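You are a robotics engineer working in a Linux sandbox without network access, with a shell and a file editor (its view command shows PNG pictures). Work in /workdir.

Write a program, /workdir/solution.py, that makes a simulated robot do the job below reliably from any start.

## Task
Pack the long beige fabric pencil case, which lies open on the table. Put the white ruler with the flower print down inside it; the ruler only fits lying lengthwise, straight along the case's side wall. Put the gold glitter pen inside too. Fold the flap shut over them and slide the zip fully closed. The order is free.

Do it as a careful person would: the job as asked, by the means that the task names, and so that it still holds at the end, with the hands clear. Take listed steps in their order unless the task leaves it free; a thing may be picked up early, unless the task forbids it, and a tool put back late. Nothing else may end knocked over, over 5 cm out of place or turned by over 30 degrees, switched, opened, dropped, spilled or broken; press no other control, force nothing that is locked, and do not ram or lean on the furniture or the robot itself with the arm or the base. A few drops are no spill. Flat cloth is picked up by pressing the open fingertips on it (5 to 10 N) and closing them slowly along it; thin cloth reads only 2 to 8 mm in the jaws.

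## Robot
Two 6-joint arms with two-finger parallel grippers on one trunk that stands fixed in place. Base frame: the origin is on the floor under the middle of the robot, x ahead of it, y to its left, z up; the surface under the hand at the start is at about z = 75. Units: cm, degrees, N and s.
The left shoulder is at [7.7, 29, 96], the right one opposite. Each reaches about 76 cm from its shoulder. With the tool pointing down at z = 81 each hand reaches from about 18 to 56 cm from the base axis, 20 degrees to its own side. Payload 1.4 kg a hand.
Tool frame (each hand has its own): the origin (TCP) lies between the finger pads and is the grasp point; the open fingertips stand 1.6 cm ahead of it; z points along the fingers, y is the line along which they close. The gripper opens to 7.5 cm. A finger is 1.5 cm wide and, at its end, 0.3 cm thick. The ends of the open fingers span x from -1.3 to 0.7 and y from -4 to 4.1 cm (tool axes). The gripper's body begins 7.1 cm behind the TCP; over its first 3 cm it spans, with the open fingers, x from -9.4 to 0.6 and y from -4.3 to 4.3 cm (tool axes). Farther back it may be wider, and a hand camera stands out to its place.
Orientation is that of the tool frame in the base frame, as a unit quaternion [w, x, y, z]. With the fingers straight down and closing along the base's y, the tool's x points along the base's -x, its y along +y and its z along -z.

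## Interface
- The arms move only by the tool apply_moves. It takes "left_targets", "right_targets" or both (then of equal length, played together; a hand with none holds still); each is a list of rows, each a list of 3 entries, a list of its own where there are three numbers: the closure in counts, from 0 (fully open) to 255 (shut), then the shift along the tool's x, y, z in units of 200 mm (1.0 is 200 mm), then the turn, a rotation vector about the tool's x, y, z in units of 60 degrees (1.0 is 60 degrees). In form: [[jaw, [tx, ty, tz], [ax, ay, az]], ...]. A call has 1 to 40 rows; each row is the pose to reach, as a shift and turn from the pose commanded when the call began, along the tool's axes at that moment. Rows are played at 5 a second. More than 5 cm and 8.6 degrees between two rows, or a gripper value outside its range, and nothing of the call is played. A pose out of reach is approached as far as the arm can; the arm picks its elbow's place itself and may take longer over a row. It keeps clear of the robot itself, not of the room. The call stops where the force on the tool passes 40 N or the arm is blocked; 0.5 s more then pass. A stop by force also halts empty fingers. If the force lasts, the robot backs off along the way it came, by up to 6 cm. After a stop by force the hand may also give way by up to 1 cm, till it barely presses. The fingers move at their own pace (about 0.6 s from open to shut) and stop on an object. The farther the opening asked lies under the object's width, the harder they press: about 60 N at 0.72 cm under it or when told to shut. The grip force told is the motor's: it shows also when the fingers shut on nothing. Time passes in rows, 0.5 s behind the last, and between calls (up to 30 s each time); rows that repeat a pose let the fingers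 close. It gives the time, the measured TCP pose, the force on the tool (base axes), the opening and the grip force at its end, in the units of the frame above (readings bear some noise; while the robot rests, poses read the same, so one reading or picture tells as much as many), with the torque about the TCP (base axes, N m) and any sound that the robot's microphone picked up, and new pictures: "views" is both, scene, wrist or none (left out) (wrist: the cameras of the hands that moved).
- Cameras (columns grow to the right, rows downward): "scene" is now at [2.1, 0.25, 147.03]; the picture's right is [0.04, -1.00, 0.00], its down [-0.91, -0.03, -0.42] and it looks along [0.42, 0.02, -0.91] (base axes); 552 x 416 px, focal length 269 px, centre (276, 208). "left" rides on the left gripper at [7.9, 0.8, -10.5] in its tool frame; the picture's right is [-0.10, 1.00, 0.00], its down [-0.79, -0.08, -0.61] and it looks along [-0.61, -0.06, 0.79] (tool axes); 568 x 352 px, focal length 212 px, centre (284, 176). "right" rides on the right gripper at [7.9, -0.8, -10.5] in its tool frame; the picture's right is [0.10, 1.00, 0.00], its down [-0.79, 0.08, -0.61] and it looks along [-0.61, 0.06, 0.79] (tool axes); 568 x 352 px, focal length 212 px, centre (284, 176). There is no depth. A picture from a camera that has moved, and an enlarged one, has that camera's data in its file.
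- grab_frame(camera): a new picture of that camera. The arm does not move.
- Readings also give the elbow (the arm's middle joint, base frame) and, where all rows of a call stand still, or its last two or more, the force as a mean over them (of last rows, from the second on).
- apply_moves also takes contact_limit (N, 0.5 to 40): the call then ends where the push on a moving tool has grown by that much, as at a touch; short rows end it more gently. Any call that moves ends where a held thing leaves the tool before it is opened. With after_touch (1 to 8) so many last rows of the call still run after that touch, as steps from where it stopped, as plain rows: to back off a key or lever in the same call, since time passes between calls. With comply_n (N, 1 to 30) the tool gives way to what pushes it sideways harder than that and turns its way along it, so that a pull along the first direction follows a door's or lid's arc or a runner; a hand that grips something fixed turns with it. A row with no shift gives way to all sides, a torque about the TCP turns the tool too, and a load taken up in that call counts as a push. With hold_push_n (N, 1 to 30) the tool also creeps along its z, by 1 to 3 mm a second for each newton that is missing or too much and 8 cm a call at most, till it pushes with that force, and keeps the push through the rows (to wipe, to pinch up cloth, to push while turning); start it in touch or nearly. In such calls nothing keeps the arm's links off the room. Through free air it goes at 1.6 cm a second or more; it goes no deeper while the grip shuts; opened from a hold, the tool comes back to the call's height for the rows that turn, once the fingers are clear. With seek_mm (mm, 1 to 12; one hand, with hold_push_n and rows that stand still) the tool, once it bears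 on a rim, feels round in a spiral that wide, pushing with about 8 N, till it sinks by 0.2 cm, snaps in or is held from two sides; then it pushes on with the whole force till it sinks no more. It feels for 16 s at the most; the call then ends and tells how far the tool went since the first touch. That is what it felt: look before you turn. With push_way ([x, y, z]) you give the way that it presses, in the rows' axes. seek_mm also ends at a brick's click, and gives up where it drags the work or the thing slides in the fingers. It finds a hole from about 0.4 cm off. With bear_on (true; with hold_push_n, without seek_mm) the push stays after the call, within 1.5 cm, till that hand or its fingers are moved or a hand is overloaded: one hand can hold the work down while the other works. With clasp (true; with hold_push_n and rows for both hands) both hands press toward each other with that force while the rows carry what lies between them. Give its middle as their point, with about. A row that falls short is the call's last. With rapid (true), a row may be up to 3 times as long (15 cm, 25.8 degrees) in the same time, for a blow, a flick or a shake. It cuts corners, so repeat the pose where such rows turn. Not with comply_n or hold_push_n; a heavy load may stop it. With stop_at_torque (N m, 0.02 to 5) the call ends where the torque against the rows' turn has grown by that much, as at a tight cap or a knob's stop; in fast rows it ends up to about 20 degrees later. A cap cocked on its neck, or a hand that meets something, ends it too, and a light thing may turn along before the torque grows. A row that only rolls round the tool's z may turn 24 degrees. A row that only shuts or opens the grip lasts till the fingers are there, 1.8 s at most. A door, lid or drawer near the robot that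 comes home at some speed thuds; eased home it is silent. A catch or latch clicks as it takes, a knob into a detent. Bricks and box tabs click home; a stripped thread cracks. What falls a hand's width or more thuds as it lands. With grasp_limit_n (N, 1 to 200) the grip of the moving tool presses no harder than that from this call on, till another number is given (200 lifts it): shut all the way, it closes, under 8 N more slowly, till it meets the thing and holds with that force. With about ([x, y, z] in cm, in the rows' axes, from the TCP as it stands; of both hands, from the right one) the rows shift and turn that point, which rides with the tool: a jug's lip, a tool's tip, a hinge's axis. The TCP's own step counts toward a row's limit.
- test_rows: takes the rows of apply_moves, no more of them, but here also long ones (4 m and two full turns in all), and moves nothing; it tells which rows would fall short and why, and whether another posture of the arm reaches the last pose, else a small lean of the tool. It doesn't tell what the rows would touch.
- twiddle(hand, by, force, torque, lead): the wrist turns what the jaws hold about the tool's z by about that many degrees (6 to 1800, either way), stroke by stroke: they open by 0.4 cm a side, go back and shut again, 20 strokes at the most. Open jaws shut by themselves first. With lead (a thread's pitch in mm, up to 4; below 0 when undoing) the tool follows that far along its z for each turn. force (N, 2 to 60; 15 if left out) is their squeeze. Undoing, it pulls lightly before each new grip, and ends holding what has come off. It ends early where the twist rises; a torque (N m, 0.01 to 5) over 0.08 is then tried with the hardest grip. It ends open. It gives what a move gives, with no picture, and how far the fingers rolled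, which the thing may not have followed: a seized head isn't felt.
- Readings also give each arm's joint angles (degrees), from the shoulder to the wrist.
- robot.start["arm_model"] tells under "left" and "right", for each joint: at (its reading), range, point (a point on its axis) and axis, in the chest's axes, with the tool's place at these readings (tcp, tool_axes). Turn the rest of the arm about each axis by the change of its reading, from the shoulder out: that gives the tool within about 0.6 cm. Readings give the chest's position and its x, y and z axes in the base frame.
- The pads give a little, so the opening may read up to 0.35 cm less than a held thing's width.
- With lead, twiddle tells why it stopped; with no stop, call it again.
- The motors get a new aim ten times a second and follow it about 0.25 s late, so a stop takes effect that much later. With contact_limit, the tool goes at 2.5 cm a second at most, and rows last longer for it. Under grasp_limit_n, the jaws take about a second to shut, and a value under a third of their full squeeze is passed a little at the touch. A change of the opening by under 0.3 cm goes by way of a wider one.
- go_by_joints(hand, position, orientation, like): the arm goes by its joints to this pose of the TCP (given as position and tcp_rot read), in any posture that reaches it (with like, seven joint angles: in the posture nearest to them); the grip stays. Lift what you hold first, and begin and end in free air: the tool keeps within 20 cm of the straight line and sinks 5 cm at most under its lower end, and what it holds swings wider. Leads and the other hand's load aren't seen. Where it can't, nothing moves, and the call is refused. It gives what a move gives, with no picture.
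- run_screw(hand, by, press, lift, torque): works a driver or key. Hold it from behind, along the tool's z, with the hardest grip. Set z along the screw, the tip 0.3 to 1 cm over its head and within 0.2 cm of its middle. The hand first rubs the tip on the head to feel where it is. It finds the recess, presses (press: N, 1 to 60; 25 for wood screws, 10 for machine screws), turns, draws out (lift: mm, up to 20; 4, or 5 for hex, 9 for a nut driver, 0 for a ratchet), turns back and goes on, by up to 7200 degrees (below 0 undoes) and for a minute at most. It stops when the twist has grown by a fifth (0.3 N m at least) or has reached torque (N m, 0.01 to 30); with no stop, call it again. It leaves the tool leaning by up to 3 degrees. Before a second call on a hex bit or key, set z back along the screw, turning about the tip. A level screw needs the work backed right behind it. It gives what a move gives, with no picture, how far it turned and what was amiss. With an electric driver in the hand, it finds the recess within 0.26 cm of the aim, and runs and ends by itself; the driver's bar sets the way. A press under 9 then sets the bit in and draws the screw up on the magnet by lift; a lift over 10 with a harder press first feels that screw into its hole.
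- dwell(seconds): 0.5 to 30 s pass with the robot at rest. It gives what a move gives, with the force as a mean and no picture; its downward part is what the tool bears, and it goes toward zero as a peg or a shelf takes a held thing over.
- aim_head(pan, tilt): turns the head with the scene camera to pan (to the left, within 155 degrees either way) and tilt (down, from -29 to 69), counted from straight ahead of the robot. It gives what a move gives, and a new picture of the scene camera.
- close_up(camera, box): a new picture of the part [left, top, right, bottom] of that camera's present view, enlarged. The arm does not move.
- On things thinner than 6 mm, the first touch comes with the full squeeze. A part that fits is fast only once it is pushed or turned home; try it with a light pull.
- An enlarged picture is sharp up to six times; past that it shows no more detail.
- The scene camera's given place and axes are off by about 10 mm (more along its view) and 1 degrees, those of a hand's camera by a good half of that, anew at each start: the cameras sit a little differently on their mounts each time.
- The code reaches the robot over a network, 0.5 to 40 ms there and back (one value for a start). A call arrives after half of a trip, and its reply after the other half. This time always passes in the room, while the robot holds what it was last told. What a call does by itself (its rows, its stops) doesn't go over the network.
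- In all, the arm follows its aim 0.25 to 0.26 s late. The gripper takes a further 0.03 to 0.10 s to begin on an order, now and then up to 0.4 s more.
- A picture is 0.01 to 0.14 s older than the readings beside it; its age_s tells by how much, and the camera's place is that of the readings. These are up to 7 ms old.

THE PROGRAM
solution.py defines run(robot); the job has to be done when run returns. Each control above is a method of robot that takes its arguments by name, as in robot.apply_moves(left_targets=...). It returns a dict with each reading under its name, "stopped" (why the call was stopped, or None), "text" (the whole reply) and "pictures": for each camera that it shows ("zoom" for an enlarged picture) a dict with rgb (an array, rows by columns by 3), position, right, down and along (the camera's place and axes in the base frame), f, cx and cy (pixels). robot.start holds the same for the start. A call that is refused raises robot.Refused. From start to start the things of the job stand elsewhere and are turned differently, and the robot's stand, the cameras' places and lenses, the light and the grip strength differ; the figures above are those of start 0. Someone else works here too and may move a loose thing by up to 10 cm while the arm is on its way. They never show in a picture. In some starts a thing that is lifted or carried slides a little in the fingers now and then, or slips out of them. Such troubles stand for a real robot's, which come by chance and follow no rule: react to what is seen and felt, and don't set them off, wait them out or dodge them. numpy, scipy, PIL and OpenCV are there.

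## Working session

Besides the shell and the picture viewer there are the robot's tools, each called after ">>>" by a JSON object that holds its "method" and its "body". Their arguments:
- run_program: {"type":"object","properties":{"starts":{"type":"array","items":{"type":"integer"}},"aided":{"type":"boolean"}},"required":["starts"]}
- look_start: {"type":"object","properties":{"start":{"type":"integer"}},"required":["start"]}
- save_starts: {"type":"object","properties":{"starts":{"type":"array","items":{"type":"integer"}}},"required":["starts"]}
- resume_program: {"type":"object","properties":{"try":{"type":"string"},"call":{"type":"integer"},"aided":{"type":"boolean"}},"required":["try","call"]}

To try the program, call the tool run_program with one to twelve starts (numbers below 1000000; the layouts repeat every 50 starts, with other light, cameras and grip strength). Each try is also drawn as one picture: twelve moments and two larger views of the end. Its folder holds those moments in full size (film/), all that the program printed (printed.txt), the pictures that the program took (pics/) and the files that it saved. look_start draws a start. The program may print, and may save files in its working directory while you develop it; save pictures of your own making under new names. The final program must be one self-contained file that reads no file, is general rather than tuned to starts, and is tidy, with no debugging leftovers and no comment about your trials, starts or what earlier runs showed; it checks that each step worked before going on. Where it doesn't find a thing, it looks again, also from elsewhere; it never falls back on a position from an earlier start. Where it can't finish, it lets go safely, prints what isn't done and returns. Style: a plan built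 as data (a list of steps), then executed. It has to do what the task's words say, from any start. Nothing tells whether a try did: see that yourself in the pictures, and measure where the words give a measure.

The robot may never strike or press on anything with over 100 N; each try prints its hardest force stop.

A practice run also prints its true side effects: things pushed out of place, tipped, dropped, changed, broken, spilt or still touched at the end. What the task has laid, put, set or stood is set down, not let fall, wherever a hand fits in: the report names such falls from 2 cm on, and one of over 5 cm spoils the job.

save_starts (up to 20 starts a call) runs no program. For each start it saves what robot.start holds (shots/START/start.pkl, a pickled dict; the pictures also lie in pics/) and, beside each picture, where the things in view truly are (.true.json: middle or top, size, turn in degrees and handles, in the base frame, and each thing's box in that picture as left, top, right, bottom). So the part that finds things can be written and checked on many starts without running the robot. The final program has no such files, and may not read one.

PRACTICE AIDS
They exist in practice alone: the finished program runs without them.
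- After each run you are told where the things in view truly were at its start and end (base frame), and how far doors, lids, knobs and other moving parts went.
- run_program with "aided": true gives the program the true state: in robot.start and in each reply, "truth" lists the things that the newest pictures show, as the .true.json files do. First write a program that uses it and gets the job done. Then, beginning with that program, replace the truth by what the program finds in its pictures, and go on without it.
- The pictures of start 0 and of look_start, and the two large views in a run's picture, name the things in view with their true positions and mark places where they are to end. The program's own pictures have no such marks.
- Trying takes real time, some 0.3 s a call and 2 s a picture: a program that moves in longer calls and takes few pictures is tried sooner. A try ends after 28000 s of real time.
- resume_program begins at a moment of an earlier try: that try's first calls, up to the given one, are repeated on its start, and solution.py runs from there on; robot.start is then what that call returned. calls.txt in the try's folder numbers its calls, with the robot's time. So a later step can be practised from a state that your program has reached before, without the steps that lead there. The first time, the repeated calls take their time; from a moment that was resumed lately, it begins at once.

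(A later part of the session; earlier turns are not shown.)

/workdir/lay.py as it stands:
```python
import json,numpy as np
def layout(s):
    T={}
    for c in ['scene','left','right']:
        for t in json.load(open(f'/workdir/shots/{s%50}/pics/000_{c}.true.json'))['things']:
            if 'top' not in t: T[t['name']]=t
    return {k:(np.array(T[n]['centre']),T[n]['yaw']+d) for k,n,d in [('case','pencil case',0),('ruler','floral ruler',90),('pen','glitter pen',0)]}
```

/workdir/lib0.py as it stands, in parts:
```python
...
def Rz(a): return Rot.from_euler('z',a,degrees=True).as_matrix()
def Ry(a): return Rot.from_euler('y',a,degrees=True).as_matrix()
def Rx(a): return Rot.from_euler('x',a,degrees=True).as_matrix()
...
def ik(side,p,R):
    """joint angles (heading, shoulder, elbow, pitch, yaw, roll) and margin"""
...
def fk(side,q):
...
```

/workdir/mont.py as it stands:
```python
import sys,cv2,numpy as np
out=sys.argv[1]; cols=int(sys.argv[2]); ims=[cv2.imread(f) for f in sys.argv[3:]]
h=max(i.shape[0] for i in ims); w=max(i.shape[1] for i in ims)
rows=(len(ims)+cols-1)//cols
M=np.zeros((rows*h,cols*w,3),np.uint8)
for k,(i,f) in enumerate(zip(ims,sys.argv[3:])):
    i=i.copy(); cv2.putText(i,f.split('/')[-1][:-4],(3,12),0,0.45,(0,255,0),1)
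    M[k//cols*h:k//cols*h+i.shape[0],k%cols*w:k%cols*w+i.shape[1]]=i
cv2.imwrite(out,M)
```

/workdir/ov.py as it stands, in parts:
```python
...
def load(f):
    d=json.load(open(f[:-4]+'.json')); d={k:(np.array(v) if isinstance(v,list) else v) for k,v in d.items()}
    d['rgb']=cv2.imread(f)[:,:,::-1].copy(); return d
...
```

>>> {"method": "run_program", "body": {"starts": [0,3]}}

```text
start 0: the program ran to its end; ended at 234 s after 222 calls; force stops 0; side effects: none; picture: runs/015_start0/film.png
truly, at the start (base frame, cm): floral ruler middle [36.7, 27.3, 75.1], turned -14.0 degrees; pencil case top [33.3, 1.5, 75.3], turned -76.0 degrees; glitter pen middle [46.1, -27.7, 75.6], turned 6.0 degrees; pencil case flap middle [30.2, 0.7, 78.9], turned to 110.0 degrees (shut 0.0, open 110.0); pencil case zip middle [31.5, 8.9, 79.5], slid to 16.0 (shut 0.0, open 16.0); key ring middle [35.6, -9.4, 76.9], turned to -0.2 degrees (shut -5.0, open 110.0); pencil case middle [33.3, 1.5, 77.0], turned -76.0 degrees; zebra bookmark middle [58.3, -17.2, 76.5], turned -90.0 degrees; bird bookmark middle [60.2, -11.6, 76.5], turned -90.0 degrees; wrapped craft mat middle [58.1, -28.9, 75.1], turned -91.0 degrees; wrapped notebook middle [62.4, -15.1, 75.8], turned -90.0 degrees; tape dispenser middle [66.0, 11.5, 78.6], turned -4.0 degrees; pencil middle [64.2, -23.4, 75.4], turned -180.0 degrees; bear sticky note pack middle [57.6, -38.0, 75.2], turned -90.0 degrees; glue tape roller middle [64.8, -28.3, 75.7], turned -90.0 degrees; heart corner bookmark middle [68.1, -18.6, 76.6], turned -90.0 degrees
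truly, at the end (base frame, cm): floral ruler middle [36.7, 27.3, 75.1], turned -14.0 degrees; pencil case top [33.3, 1.5, 75.3], turned -76.0 degrees; glitter pen middle [46.1, -27.7, 75.6], turned 6.0 degrees; pencil case flap middle [30.2, 0.7, 78.9], turned to 110.0 degrees (shut 0.0, open 110.0); pencil case zip middle [31.5, 8.9, 79.5], slid to 16.0 (shut 0.0, open 16.0); rubber stamp middle [55.0, 44.0, 78.9], turned -90.0 degrees; key ring middle [35.6, -9.4, 76.9], turned to -0.2 degrees (shut -5.0, open 110.0); bear sticky note pack middle [57.6, -38.0, 75.2], turned -90.0 degrees; wrapped craft mat middle [58.1, -28.9, 75.1], turned -91.0 degrees; pencil case middle [33.3, 1.5, 77.0], turned -76.0 degrees; letter scale tare button middle [62.9, 42.5, 76.9], slid to -0.0 (shut 0.0, open 0.2); stapler arm middle [55.5, 58.8, 79.1], turned to -0.0 degrees (shut 0.0, open 9.0); cat index tab pack middle [59.6, -45.7, 75.2], turned -89.0 degrees; stapler middle [55.5, 59.0, 76.6], turned -84.0 degrees; zebra bookmark middle [58.3, -17.2, 76.5], turned -90.0 degrees; clear sticky note pack middle [56.7, -58.0, 75.2], turned -90.0 degrees
truly, parts that move: pencil case flap turns from 0 (shut) to 110 (open) degrees: 110 at the start, 110 to 110 on the way, 110 at the end; pencil case zip slides from 0 (shut) to 160 (open) mm: 160 at the start, 160 to 160 on the way, 160 at the end; key ring turns from -5 (shut) to 110 (open) degrees: -0.2 at the start, -0.2 to -0.2 on the way, -0.2 at the end; letter scale tare button slides from 0 (shut) to 2 (open) mm: -0 at the start, -0 to -0 on the way, -0 at the end; stapler arm turns from 0 (shut) to 9 (open) degrees: -0 at the start, -0 to -0 on the way, -0 at the end
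 l t 0.9 at [33.2  13.79 88.4 ] err [ 0.2  -0.21  0.4 ] dq [-0.21 -0.38 -0.55  0.22  0.11  0.21] F [-0.7, -0.8, 1.8] gap 7.5 0.1 
 l t 39.7 at [48.16  8.23 86.6 ] err [0.16 0.23 0.6 ] dq [ 0.29 -1.28  1.05 -0.46  0.12 -0.04] F [-8.0, 5.1, -1.1] gap 7.5 0.0 
 l t 79.0 at [30.16 35.96 91.95] err [ 0.16 -0.04 -0.05] dq [-0.18  0.55 -0.44  0.11  0.07  0.14] F [-0.6, -1.3, 0.3] gap 7.5 0.0 
 r t 117.2 at [ 33.14 -13.8   88.26] err [0.14 0.2  0.26] dq [ 0.05 -0.22 -0.38  0.09  0.25 -0.17] F [2.6, 1.9, 0.9] gap 7.49 0.0 
 r t 155.9 at [48.05 -8.12 85.99] err [ 0.05 -0.12 -0.01] dq [-0.18 -0.36  0.72 -0.47 -0.   -0.33] F [5.1, 2.4, 0.3] gap 7.49 0.2 
 r t 196.4 at [ 30.11 -36.08  92.  ] err [ 0.11 -0.08  0.  ] dq [ 0.11  0.81 -0.76  0.56 -0.33  0.17] F [5.4, -0.7, 0.1] gap 7.49 0.0

start 3: the program ran to its end; ended at 229 s after 222 calls; force stops 0; side effects: none; picture: runs/015_start3/film.png
truly, at the start (base frame, cm): floral ruler middle [43.5, 9.4, 75.1], turned -100.0 degrees; pencil case top [55.0, -5.0, 75.3], turned -90.0 degrees; glitter pen middle [47.1, -6.2, 75.6], turned 67.0 degrees; pencil case flap middle [51.8, -5.0, 78.9], turned to 110.0 degrees (shut 0.0, open 110.0); key ring middle [54.6, -16.1, 76.9], turned to -0.2 degrees (shut -5.0, open 110.0); pencil case middle [55.0, -5.0, 77.0], turned -90.0 degrees; rubber stamp middle [65.0, 39.0, 78.9], turned -90.0 degrees; stapler arm middle [65.5, 53.8, 79.1], turned to -0.0 degrees (shut 0.0, open 9.0); stapler middle [65.5, 54.0, 76.6], turned -84.0 degrees; zebra bookmark middle [68.3, -22.2, 76.5], turned -90.0 degrees
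truly, at the end (base frame, cm): floral ruler middle [43.5, 9.4, 75.1], turned -100.0 degrees; pencil case top [55.0, -5.0, 75.3], turned -90.0 degrees; glitter pen middle [47.1, -6.2, 75.6], turned 67.0 degrees; pencil case flap middle [51.8, -5.0, 78.9], turned to 110.0 degrees (shut 0.0, open 110.0); key ring middle [54.6, -16.1, 76.9], turned to -0.2 degrees (shut -5.0, open 110.0); rubber stamp middle [65.0, 39.0, 78.9], turned -90.0 degrees; stapler arm middle [65.5, 53.8, 79.1], turned to -0.0 degrees (shut 0.0, open 9.0); stapler middle [65.5, 54.0, 76.6], turned -84.0 degrees; wrapped craft mat middle [68.1, -33.9, 75.1], turned -91.0 degrees; pencil case middle [55.0, -5.0, 77.0], turned -90.0 degrees; bear sticky note pack middle [67.6, -43.0, 75.2], turned -90.0 degrees
truly, parts that move: pencil case flap turns from 0 (shut) to 110 (open) degrees: 110 at the start, 110 to 110 on the way, 110 at the end; key ring turns from -5 (shut) to 110 (open) degrees: -0.2 at the start, -0.2 to -0.2 on the way, -0.2 at the end; stapler arm turns from 0 (shut) to 9 (open) degrees: -0 at the start, -0 to -0 on the way, -0 at the end
 l t 1.4 at [33.34 13.71 88.48] err [ 0.34 -0.29  0.48] dq [ 0.01 -0.66 -0.4  -0.27 -0.35  0.11] F [-2.3, 2.0, 1.6] gap 7.5 0.1 
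 l t 39.4 at [48.74  7.84 86.69] err [ 0.74 -0.16  0.69] dq [ 0.25 -2.27  2.52 -3.    0.13  0.16] F [-12.3, 7.6, -1.8] gap 7.5 0.0 
 l t 78.1 at [30.06 36.03 92.12] err [0.06 0.03 0.12] dq [-0.1   0.67 -0.89  0.91  0.12 -0.41] F [5.5, -0.9, 2.4] gap 7.5 0.1 
 r t 115.7 at [ 33.11 -13.8   88.25] err [0.11 0.2  0.25] dq [ 0.14 -0.44 -0.08 -0.19  0.15 -0.14] F [2.5, 0.9, 0.9] gap 7.52 0.1 
 r t 153.8 at [48.15 -8.1  86.46] err [ 0.15 -0.1   0.46] dq [-0.19 -1.24  1.28 -0.84 -0.12 -0.47] F [-7.8, -4.1, -0.9] gap 7.52 0.0 
 r t 192.6 at [ 30.17 -36.1   91.93] err [ 0.17 -0.1  -0.07] dq [ 0.05  0.55 -0.39 -0.02 -0.29  0.12] F [6.4, -0.9, 1.7] gap 7.52 0.1
```

```bash
cd /workdir; cat > fr.py <<'E'
import pickle,numpy as np,sys
import matplotlib; matplotlib.use('Agg'); import matplotlib.pyplot as plt
fig,ax=plt.subplots(4,6,figsize=(20,12))
for k,s in enumerate([0,3]):
    L=pickle.load(open(f'runs/015_start{s}/fric.pkl','rb'))
    for i,(side,n,qp,qm,q,q1,q2,ja) in enumerate(L):
        for j in range(6):
            ax[k*2+(side=='right'),j].plot(q1[j]-qm[j],q[j]-q1[j],'.' if n==1 else 'x',c='rgb'[(i//30)%3])
    print(np.abs([l[6]-l[5] for l in L]).max(0))
plt.tight_layout(); plt.savefig('m.png',dpi=70)
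E
python fr.py; cat runs/015_start3/calls.txt | head -8
```

```text
1 1.4 s go_by_joints
2 2.1 s apply_moves
3 3.6 s dwell
4 4.3 s apply_moves
5 5.0 s apply_moves
6 6.2 s apply_moves
7 7.3 s apply_moves
8 8.4 s apply_movesTraceback (most recent call last):
  File "/workdir/fr.py", line 2, in <module>
    import matplotlib; matplotlib.use('Agg'); import matplotlib.pyplot as plt
    ^^^^^^^^^^^^^^^^^
ModuleNotFoundError: No module named 'matplotlib'
```

```bash
cd /workdir; cat > plot.py <<'E'
import numpy as np,cv2
COL=[(0,0,220),(0,150,0),(220,0,0),(0,160,200),(200,0,200),(150,150,0),(0,0,0),(120,120,120)]
def panel(series,title='',size=(260,220),xl=None,yl=None,line=False):
    W,H=size; im=np.full((H,W,3),255,np.uint8)
    X=np.concatenate([np.ravel(s[0]) for s in series]); Y=np.concatenate([np.ravel(s[1]) for s in series])
    xl=xl or (X.min()-1e-6,X.max()+1e-6); yl=yl or (Y.min()-1e-6,Y.max()+1e-6)
    f=lambda x,y:(int(8+(x-xl[0])/(xl[1]-xl[0])*(W-16)),int(H-8-(y-yl[0])/(yl[1]-yl[0])*(H-26)))
    cv2.line(im,f(xl[0],0),f(xl[1],0),(200,200,200)); cv2.line(im,f(0,yl[0]),f(0,yl[1]),(200,200,200))
    for k,s in enumerate(series):
        P=[f(x,y) for x,y in zip(np.ravel(s[0]),np.ravel(s[1]))]
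        for i,p in enumerate(P):
            cv2.circle(im,p,2,COL[k%8],-1)
            if line and i: cv2.line(im,P[i-1],p,COL[k%8])
    cv2.putText(im,f'{title} x{xl[0]:.1f}..{xl[1]:.1f} y{yl[0]:.2f}..{yl[1]:.2f}',(2,12),0,.36,(0,0,0)); cv2.rectangle(im,(0,0),(W-1,H-1),(0,0,0))
    return im
def grid(rows,out='m.png'): cv2.imwrite(out,np.vstack([np.hstack(r) for r in rows]))
E
cat > fr.py <<'E'
import pickle,numpy as np,sys
from plot import *
rows=[]
for k,s in enumerate([0,3]):
    L=pickle.load(open(f'runs/015_start{s}/fric.pkl','rb'))
    A=np.array([l[2:7] for l in L]).reshape(2,3,30,5,6)
    for h in range(2):
        rows.append([panel([(A[h,p,:,3,j]-A[h,p,:,1,j],A[h,p,:,2,j]-A[h,p,:,3,j]) for p in range(3)],f'j{j}',xl=(-4,4),yl=(-3,3) if j in(1,2,3) else (-1,1)) for j in range(6)])
    print(np.abs([l[6]-l[5] for l in L]).max(0))
grid(rows)
E
python fr.py
```

```text
[0.21492789 0.83190378 1.5536433  0.94743767 0.18250146 0.14736126]
[0.16623735 0.38137623 0.87777016 0.46668406 0.18164794 0.16079207]
```

View /workdir/m.png

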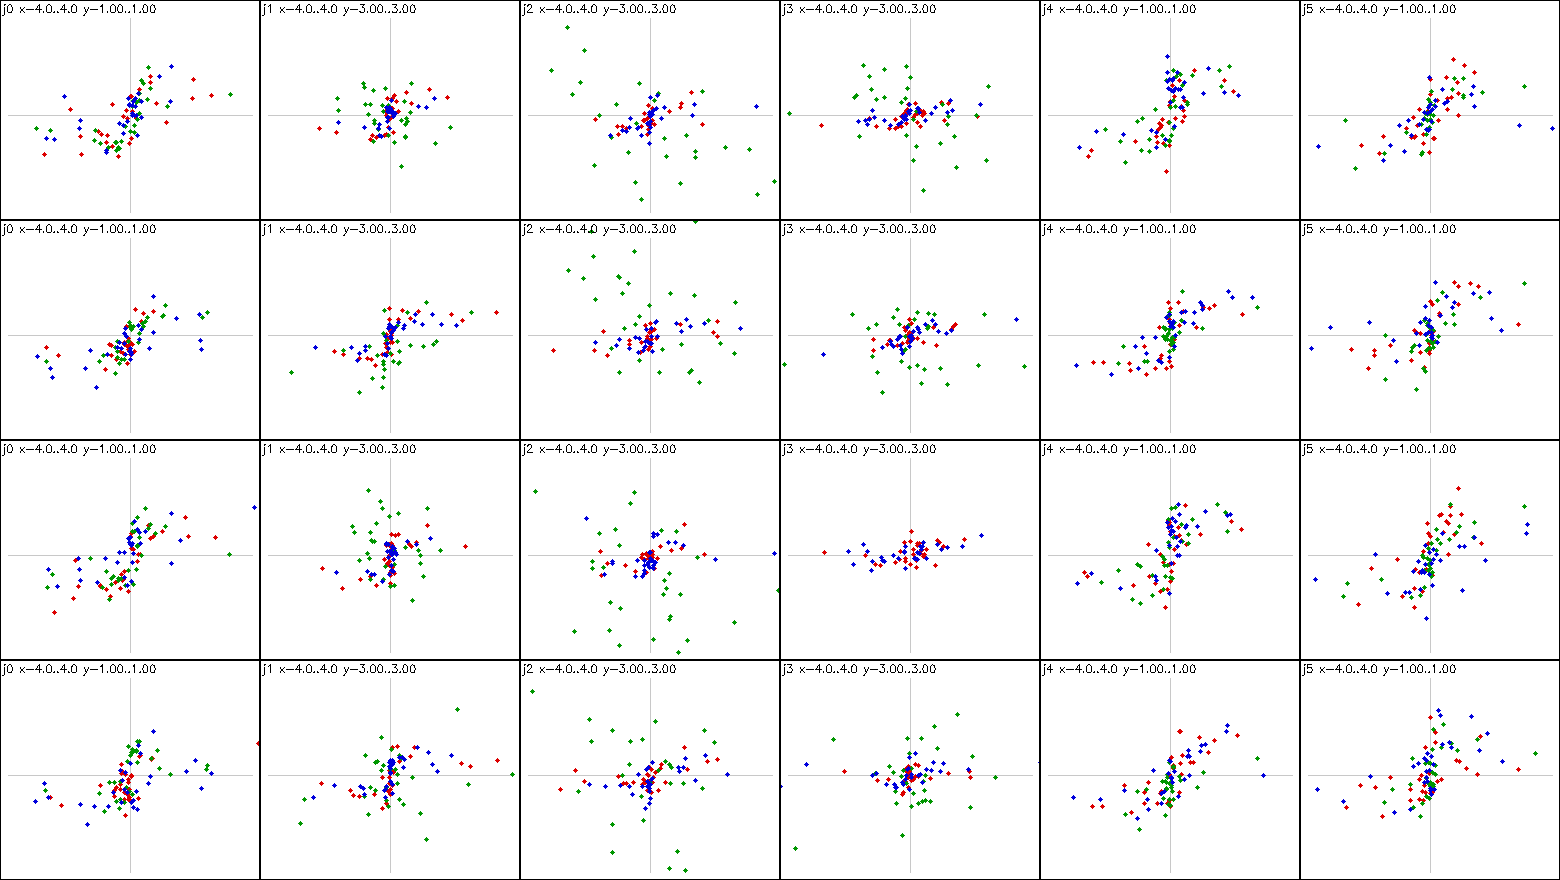

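```bash
cd /workdir; cat > fr.py <<'E'
import pickle,numpy as np,sys
from plot import *
from lib0 import *
np.set_printoptions(precision=2,suppress=True,linewidth=150)
rows=[]
for k,s in enumerate([0,3]):
    L=pickle.load(open(f'runs/015_start{s}/fric.pkl','rb'))
    A=np.array([l[2:7] for l in L]).reshape(2,3,30,5,6)
    J=np.array([l[7] for l in L]).reshape(2,3,30,7)[...,[0,1,3,4,5,6]]
    if s==0: print(J[0,0,:2],A[0,0,:2,4],J[1,0,:2],A[1,0,:2,4],J[1,1,:2],A[1,1,:2,4])
    for h in range(2):
        for p in range(3):
            print(s,h,p,[ (np.sign(np.polyfit(J[h,p,:,j],A[h,p,:,4,j],1)[0]),) for j in range(6)].__repr__().replace('np.float64','').replace('(','').replace(')','').replace(',,',','), np.minimum(np.std(J[h,p]-A[h,p,:,4],0),np.std(J[h,p]+A[h,p,:,4],0)), np.std(A[h,p,::5,4]-A[h,p,::5,3],0))
E
python fr.py; python - <<'E'
import pickle
d=pickle.load(open('/workdir/shots/0/start.pkl','rb')); print(d['left_position'],d['left_tcp_rot'],d['pictures']['left']['position'],d['pictures']['left']['right'],d['pictures']['left']['along'],d['pictures']['left']['f'], d['pictures']['left'].keys())
E
```

```text
[[ 26.6  22.7 103.   53.7  92.   28.2]
 [ 26.8  23.2 103.6  53.6  92.   28.7]] [[-26.54  22.66 103.01  53.65   1.91  28.13]
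 [-26.77  23.21 103.66  53.53   1.99  28.72]] [[ 27.1  22.9 100.8  57.8  89.8  24.3]
 [ 27.4  22.8 100.5  59.1  91.2  24.6]] [[ 27.18  22.93 100.77  57.79   0.08 -24.32]
 [ 27.35  22.86 100.47  59.17  -1.21 -24.51]] [[ 32.4  68.9  28.6  86.3  91.6 -28. ]
 [ 32.   68.8  29.3  86.5  90.6 -27.7]] [[32.41 68.9  28.59 86.35 -1.57 28.01]
 [31.99 69.19 28.59 86.94 -0.52 27.79]]
0 0 0 [-1.0, 1.0, 1.0, 1.0, 1.0, 1.0,] [0.05 0.05 0.08 0.07 0.05 0.05] [0.02 0.02 0.03 0.02 0.04 0.03]
0 0 1 [-1.0, 1.0, 1.0, 1.0, 1.0, 1.0,] [0.03 0.21 0.39 0.23 0.06 0.06] [0.06 0.42 0.78 0.48 0.05 0.04]
0 0 2 [-1.0, 1.0, 1.0, 1.0, 1.0, 1.0,] [0.05 0.06 0.05 0.05 0.07 0.07] [0.04 0.02 0.01 0.01 0.   0.08]
0 1 0 [1.0, 1.0, 1.0, 1.0, -1.0, -1.0,] [0.03 0.05 0.06 0.06 0.06 0.05] [0.04 0.05 0.04 0.08 0.07 0.07]
0 1 1 [1.0, 1.0, 1.0, 1.0, -1.0, -1.0,] [0.03 0.17 0.33 0.2  0.05 0.06] [0.05 0.15 0.18 0.15 0.04 0.03]
0 1 2 [1.0, 1.0, 1.0, 1.0, -1.0, -1.0,] [0.04 0.05 0.05 0.06 0.06 0.05] [0.09 0.08 0.07 0.05 0.08 0.06]
3 0 0 [-1.0, 1.0, 1.0, 1.0, 1.0, 1.0,] [0.04 0.04 0.05 0.05 0.05 0.05] [0.02 0.07 0.08 0.08 0.02 0.04]
3 0 1 [-1.0, 1.0, 1.0, 1.0, 1.0, 1.0,] [0.03 0.18 0.33 0.2  0.04 0.06] [0.05 0.25 0.61 0.3  0.07 0.08]
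3 0 2 [-1.0, 1.0, 1.0, 1.0, 1.0, 1.0,] [0.04 0.05 0.06 0.06 0.06 0.05] [0.06 0.05 0.25 0.06 0.06 0.06]
3 1 0 [1.0, 1.0, 1.0, 1.0, -1.0, -1.0,] [0.04 0.05 0.06 0.06 0.04 0.05] [0.01 0.03 0.03 0.06 0.02 0.01]
3 1 1 [1.0, 1.0, 1.0, 1.0, -1.0, -1.0,] [0.04 0.18 0.36 0.22 0.05 0.06] [0.03 0.16 0.31 0.2  0.05 0.06]
3 1 2 [1.0, 1.0, 1.0, 1.0, -1.0, -1.0,] [0.04 0.05 0.05 0.06 0.05 0.07] [0.08 0.06 0.04 0.07 0.1  0.05]
[31.1, 12.3, 98.14] [0.002, 0.001, 1.0, 0.003] [ 23.01  13.01 108.56] [0.1002 0.995  0.0045] [ 0.613  -0.0582 -0.788 ] 211.9 dict_keys(['position', 'right', 'down', 'along', 'f', 'cx', 'cy', 'age_s', 'rgb'])
```

```bash
cd /workdir; cat > fr.py <<'E'
import pickle,numpy as np,sys
from plot import *
from lib0 import *
np.set_printoptions(precision=2,suppress=True,linewidth=150)
rows=[]
for k,s in enumerate([0,3]):
    L=pickle.load(open(f'runs/015_start{s}/fric.pkl','rb'))
    A=np.array([l[2:7] for l in L]).reshape(2,3,30,5,6)
    J=np.array([l[7] for l in L]).reshape(2,3,30,7)[...,[0,1,3,4,5,6]]
    J[...,4]-=90; J[0,...,0]*=-1; J[1,...,4:]*=-1
    for h in range(2):
        if s==0: rows.append([panel([(np.arange(30),A[h,1,:,2,j]-A[h,1,0,2,j]),(np.arange(30),J[h,1,:,j]-A[h,1,0,2,j])],f'j{j}',line=True) for j in range(6)])
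        rows.append([panel([(np.arange(30),A[h,0,:,2,j]-A[h,0,0,2,j]),(np.arange(30),J[h,0,:,j]-A[h,0,0,2,j])],f'j{j}',line=True) for j in range(6)])
grid(rows[:4])
E
python fr.py
```

```text
(no output)
```

View /workdir/m.png

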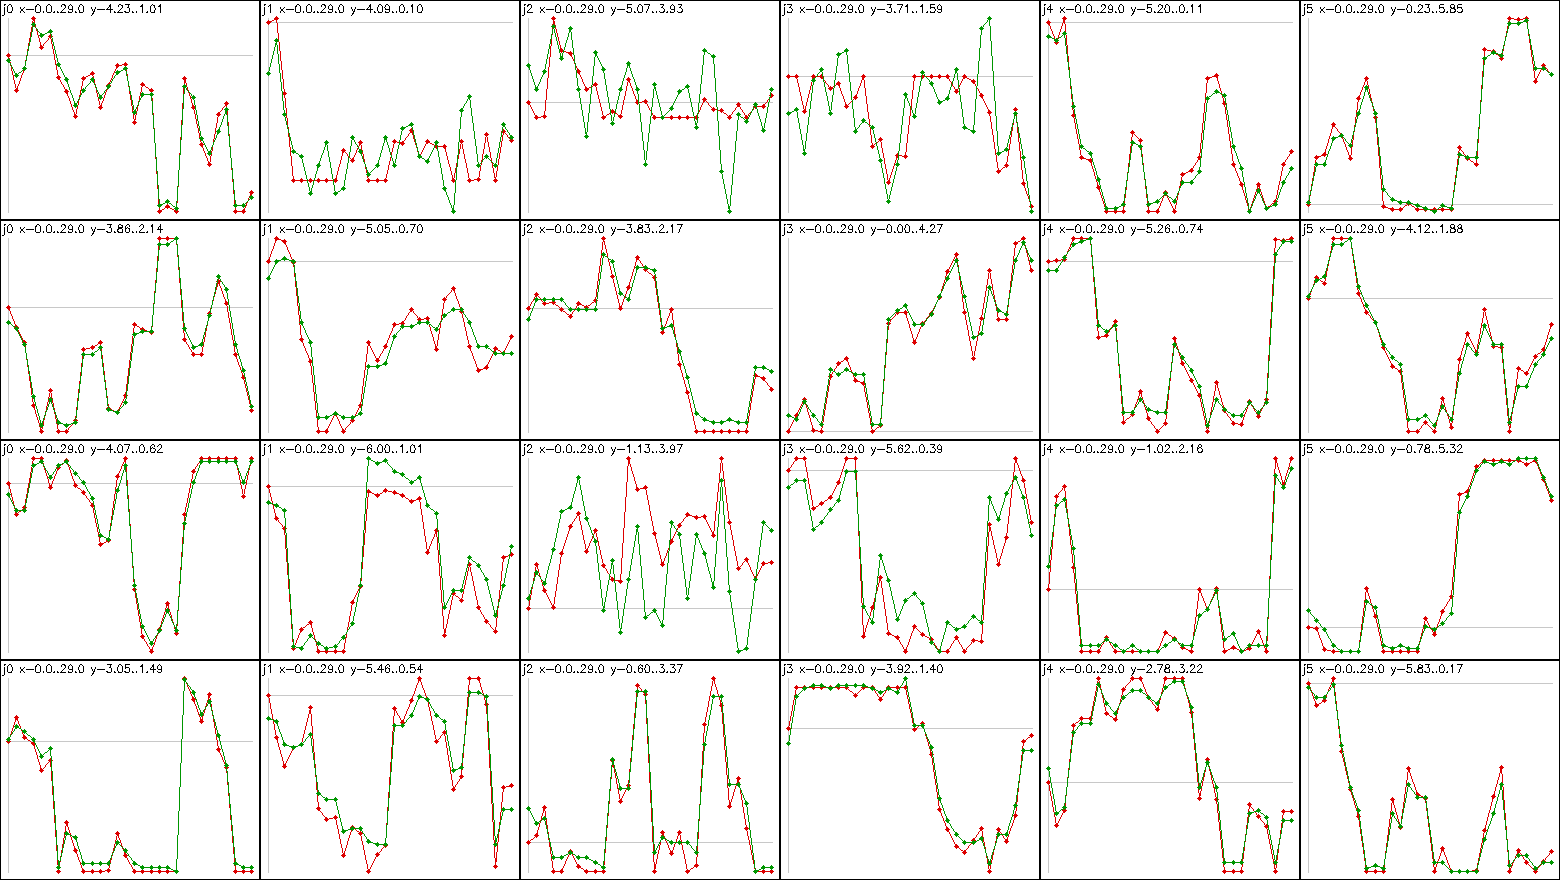

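```bash
cd /workdir; cat > fr.py <<'E'
import pickle,numpy as np,sys
from lib0 import *
from scipy.optimize import least_squares
np.set_printoptions(precision=2,suppress=True,linewidth=150)
for k,s in enumerate([0,3]):
    L=pickle.load(open(f'runs/015_start{s}/fric.pkl','rb'))
    A=np.array([l[2:7] for l in L]).reshape(2,3,30,5,6)
    J=np.array([l[7] for l in L]).reshape(2,3,30,7)[...,[0,1,3,4,5,6]]
    J[...,4]-=90; J[0,...,0]*=-1; J[1,...,4:]*=-1
    for h in range(2):
        side=['left','right'][h]
        for p in range(3):
            c=A[h,p,1:,2]; m0=J[h,p,:-1]; m1=J[h,p,1:]
            out=[];pred=np.zeros_like(c)
            for j in range(6):
                f=lambda x:np.clip(m0[:,j],c[:,j]+x[1]-abs(x[0]),c[:,j]+x[1]+abs(x[0]))
                r=least_squares(lambda x:f(x)-m1[:,j],[.3,0]); out.append(f'{abs(r.x[0]):.2f}{r.x[1]:+.2f}({np.std(r.fun):.2f})'); pred[:,j]=f(r.x)
            e=np.array([fk(side,a)[0]-fk(side,b)[0] for a,b in zip(pred,m1)]); e0=np.array([fk(side,a)[0]-fk(side,b)[0] for a,b in zip(c,m1)])
            print(s,h,p,*out,'cart',e.std(0),'raw',e0.std(0),e0.mean(0))
E
python fr.py; grep -c . runs/015_start0/printed.txt; grep '>>' runs/015_start*/printed.txt | head
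```

```text
0 0 0 0.17+0.04(0.13) 0.57+0.02(0.11) 0.33+0.08(0.15) 0.20+0.08(0.13) 0.22+0.04(0.14) 0.26-0.06(0.14) cart [0.08 0.06 0.07] raw [0.21 0.15 0.28] [ 0.06 -0.07  0.05]
0 0 1 0.24+0.02(0.10) 0.19+0.13(0.55) 0.07+0.17(1.63) 0.29+0.02(0.99) 0.30-0.08(0.13) 0.33+0.03(0.11) cart [0.12 0.09 0.31] raw [0.14 0.19 0.31] [ 0.03 -0.06  0.12]
0 0 2 0.15+0.02(0.14) 0.36+0.07(0.09) 0.41+0.10(0.13) 0.17-0.01(0.12) 0.27-0.04(0.10) 0.24+0.05(0.15) cart [0.08 0.06 0.05] raw [0.2  0.1  0.18] [0.06 0.06 0.06]
0 1 0 0.17+0.00(0.08) 0.64+0.04(0.12) 0.26+0.06(0.12) 0.20+0.04(0.14) 0.26+0.02(0.10) 0.25-0.13(0.11) cart [0.06 0.06 0.08] raw [0.17 0.13 0.27] [ 0.11 -0.02  0.09]
0 1 1 0.17+0.03(0.09) 0.58+0.47(0.47) 0.65-0.54(1.18) 0.49+0.20(0.62) 0.17-0.05(0.09) 0.27-0.03(0.15) cart [0.16 0.1  0.3 ] raw [0.17 0.16 0.41] [-0.03 -0.02  0.13]
0 1 2 0.13+0.11(0.12) 0.45+0.05(0.11) 0.30+0.01(0.12) 0.30+0.04(0.13) 0.26-0.01(0.11) 0.20-0.14(0.11) cart [0.06 0.05 0.05] raw [0.2  0.09 0.19] [ 0.05 -0.05  0.02]
3 0 0 0.24+0.08(0.12) 0.66+0.12(0.14) 0.34+0.02(0.19) 0.24-0.02(0.19) 0.25-0.02(0.11) 0.32-0.02(0.13) cart [0.11 0.08 0.1 ] raw [0.21 0.14 0.25] [-0.02 -0.05  0.06]
3 0 1 0.24+0.03(0.11) 0.56-0.44(0.68) 1.21+0.79(1.26) 22.67+14.89(0.76) 0.27-0.01(0.12) 0.28+0.02(0.11) cart [0.59 0.36 0.71] raw [0.69 0.4  0.5 ] [-2.35  1.33  0.31]
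3 0 2 0.18-0.02(0.13) 0.50+0.11(0.09) 0.41+0.06(0.16) 0.18-0.05(0.19) 0.26-0.03(0.13) 0.16+0.10(0.14) cart [0.07 0.07 0.07] raw [0.18 0.11 0.18] [0.04 0.06 0.08]
3 1 0 0.18-0.01(0.12) 0.67+0.02(0.16) 0.33-0.04(0.17) 0.17+0.07(0.15) 0.25+0.00(0.12) 0.21-0.01(0.15) cart [0.08 0.07 0.09] raw [0.19 0.12 0.31] [ 0.07 -0.02  0.07]
3 1 1 0.19-0.01(0.10) 0.60+0.24(0.50) 0.82+0.33(1.56) 0.55-0.04(0.73) 0.17+0.11(0.10) 0.24-0.08(0.10) cart [0.21 0.14 0.35] raw [0.19 0.17 0.42] [0.03 0.   0.1 ]
3 1 2 0.17+0.07(0.15) 0.46+0.00(0.15) 0.41+0.17(0.21) 0.21-0.04(0.20) 0.24-0.00(0.11) 0.27-0.14(0.14) cart [0.08 0.06 0.08] raw [0.19 0.11 0.2 ] [ 0.08 -0.06  0.05]
6
```

```bash
cd /workdir; python - <<'E'
import pickle,numpy as np,cv2
pics,pts=pickle.load(open('ba2.pkl','rb'))
print(len(pics),pics[0].keys(),np.shape(pts))
for i,p in enumerate(pics):
    print(i,np.round(p['position'],1),round(p['f']),p['rgb'].shape)
    cv2.imwrite(f'/tmp/v{i:02d}.png',p['rgb'][:,:,::-1])
ch=[pickle.load(open(f'shots/{s}/start.pkl','rb')) for s in range(50)]
print([k for k in ch[0]])
print(np.ptp([c['chest position'] for c in ch],axis=0), np.ptp([c['left_position'] for c in ch],axis=0),[ (min(c['pictures'][k]['f'] for c in ch),max(c['pictures'][k]['f'] for c in ch)) for k in('left','right','scene')], set(c['pictures'][k]['rgb'].shape for c in ch for k in ('left','right','scene')))
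print(np.min([c['left_position'] for c in ch],axis=0),np.max([c['left_position'] for c in ch],axis=0))
E
python mont.py m.png 3 /tmp/v0[0-8].png
```

```text
15 dict_keys(['position', 'right', 'down', 'along', 'f', 'cx', 'cy', 'age_s', 'rgb', 'id']) (2810, 3)
0 [-0.3 -0.9 23.1] 523 (352, 568, 3)
1 [-7.  -1.2 22.7] 523 (352, 568, 3)
2 [-10.9   6.1  21. ] 523 (352, 568, 3)
3 [-14.8  -0.7  20.4] 523 (352, 568, 3)
4 [ -2.3 -10.5  20. ] 523 (352, 568, 3)
5 [-16.4  11.   15.1] 523 (352, 568, 3)
6 [-26.3  -0.1   7.9] 523 (352, 568, 3)
7 [ 7.1 -0.5 22.9] 523 (352, 568, 3)
8 [10.9  6.3 21.1] 523 (352, 568, 3)
9 [14.4 -0.5 20.6] 523 (352, 568, 3)
10 [21.1 -0.4 15. ] 523 (352, 568, 3)
11 [ 15.3 -11.4  14.5] 523 (352, 568, 3)
12 [26.4 -0.3  8.8] 523 (352, 568, 3)
13 [-15.7 -11.9  14.2] 523 (352, 568, 3)
14 [ -2.3 -16.7  14.2] 523 (352, 568, 3)
['stopped', 'text', 't', 'left_position', 'left_tcp_rot', 'left_ft_force', 'left_ft_torque', 'left_finger_gap', 'left_finger_force', 'left_joint angles', 'left_elbow', 'right_position', 'right_tcp_rot', 'right_ft_force', 'right_ft_torque', 'right_finger_gap', 'right_finger_force', 'right_joint angles', 'right_elbow', 'chest position', 'chest axes', 'head pan, tilt', 'pictures', 'arm_model']
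[0.04 0.05 0.04] [14.52 47.18  5.45] [(211.9, 211.9), (211.9, 211.9), (208.2, 286.5)] {(352, 568, 3), (416, 552, 3)}
[21.69  4.25 97.76] [ 36.21  51.43 103.21]
```

View /workdir/m.png

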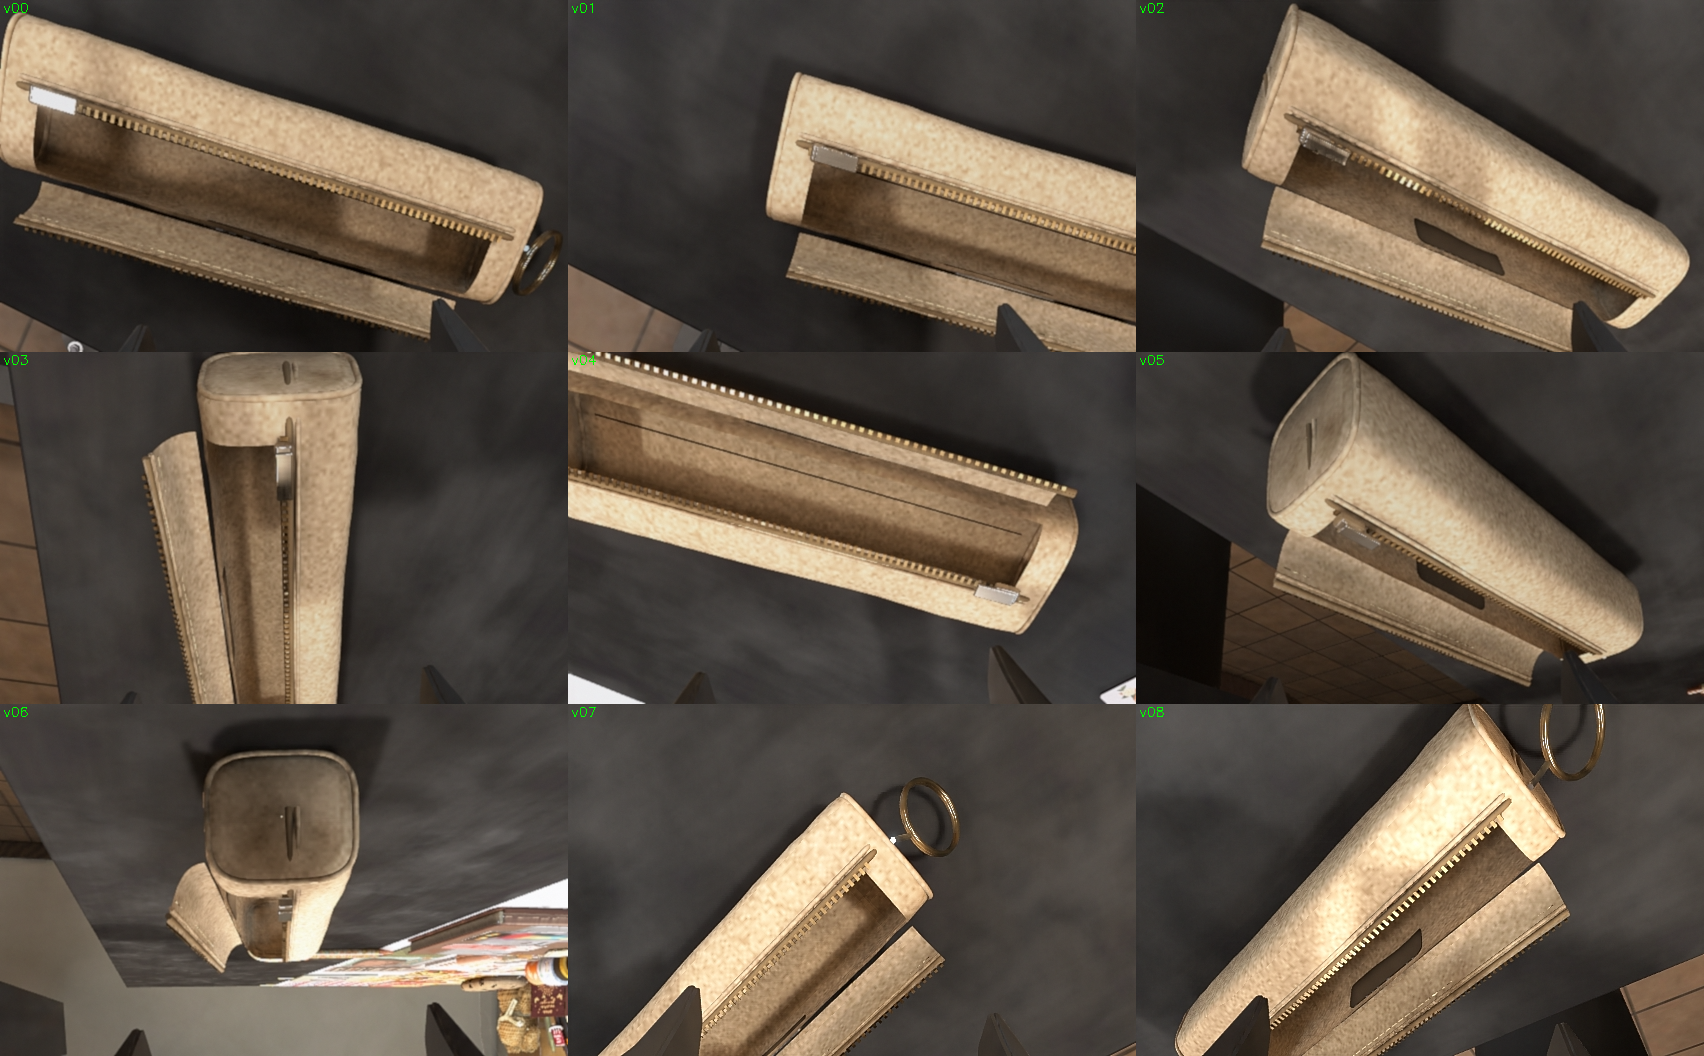

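```bash
cd /workdir; cat > reach2.py <<'E'
from lib0 import *
from lay import *
def opts(side,c,yaw,rolls,phis):
    out=[]
    for flip in (0,180):
        for r in rolls:
            for phi in phis:
                m=99
                for lead,h,back in ((0,2.0,0),(10,5.5,1.5),(10,9,1.5)):
                    # ruler frame: x long (toward near end), z up along width
                    Rr=Rz(yaw)@Rx(-r)@Rz(flip+180)@Ry(lead)
                    ctr=c*[1,1,0]+[0,0,75]+Rz(yaw)@[0,-1.1,h]-Rr[:,0]*back
                    R=Rr@Ry(phi)@np.diag([1,-1,-1.])
                    tip=ctr+Rr@[4,0,.3]
                    m=min(m,ik(side,tip-R[:,2]*1.6,R)[1])
                down=(flip==0)==(r>0) if side=='right' else (flip==0)!=(r>0)
                out.append((m,flip,r,phi,down))
    return out
for s in range(50):
    c,yaw=layout(s)['case']; row=[]
    for side in('right','left'):
        o=opts(side,c,yaw,[-30,-20,-12,10],[-15,0,15,30,40])
        for need in (True,False):
            g=[x for x in o if x[0]>5 and (x[4] or not need)]
            b=min(g,key=lambda x:abs(x[3])+{-20:2,-12:0,-30:8,10:6}[x[2]]) if g else None
            row.append(f'r{b[2]:3d} p{b[3]:3d} m{b[0]:3.0f}' if b else f'   X {max(x[0] for x in o):5.0f}    ')
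    if 'p  0' not in row[0]: print(s,c[:2],yaw,*row,sep=' | ')
E
python reach2.py
```

```text
2 | [42.9  8.8] | 60.0 | r 10 p 15 m 33 | r-12 p 15 m 19 | r 10 p  0 m 26 | r 10 p  0 m 26
5 | [46.3 -1.4] | 157.0 | r-12 p 30 m 17 | r 10 p  0 m 32 | r 10 p 15 m 35 | r-12 p  0 m 15
9 | [50.1  3.3] | 83.0 | r 10 p 15 m 24 | r 10 p 15 m 24 | r 10 p  0 m 21 | r 10 p  0 m 21
14 | [46.5  8.3] | -120.0 | r-12 p 15 m 26 | r-12 p 15 m 26 | r-12 p  0 m 24 | r-12 p  0 m 24
20 | [47.6 15.6] | 125.0 |    X   -23     |    X   -23     | r 10 p  0 m 46 | r-12 p  0 m 21
23 | [46.5  2.5] | -166.0 | r-12 p 15 m 18 | r 10 p  0 m 11 | r 10 p  0 m  7 | r-12 p  0 m 43
26 | [51.8 12. ] | -99.0 | r-20 p 15 m 11 | r-20 p 15 m 11 | r-12 p  0 m 40 | r-12 p  0 m 40
29 | [41.9 11.4] | 85.0 | r 10 p 15 m 28 | r 10 p 15 m 28 | r 10 p  0 m 49 | r-12 p  0 m 15
30 | [54.4 12.3] | -147.0 | r-12 p 40 m 25 | r 10 p 30 m 12 | r 10 p 15 m 11 | r-12 p  0 m 32
31 | [48.1  1.1] | -13.0 | r 10 p 15 m  9 | r-12 p  0 m 27 | r-12 p 15 m 25 | r 10 p  0 m 14
32 | [51.3  2.4] | 81.0 | r 10 p 15 m 22 | r 10 p 15 m 22 | r 10 p  0 m 14 | r 10 p  0 m 14
33 | [48.1 -5.5] | 161.0 | r-12 p 15 m 14 | r 10 p  0 m 33 | r 10 p 15 m 13 | r-30 p  0 m  8
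36 | [51.7  3.9] | 177.0 | r-12 p 30 m  5 | r 10 p 15 m 17 | r 10 p 15 m 22 | r-12 p  0 m 14
38 | [47.  11.9] | 89.0 | r 10 p 15 m  8 | r 10 p 15 m  8 | r 10 p  0 m 44 | r 10 p  0 m 44
39 | [43.  -0.6] | 169.0 | r-12 p 15 m 21 | r 10 p  0 m 41 | r 10 p  0 m 15 | r-12 p  0 m 38
44 | [46.1  8.4] | -139.0 | r-12 p 15 m 16 | r-12 p 15 m 16 | r 10 p  0 m 11 | r-12 p  0 m 49
46 | [43.7  7.4] | -175.0 | r-12 p 30 m 23 | r 10 p  0 m  9 | r 10 p  0 m 27 | r-12 p  0 m 49
```

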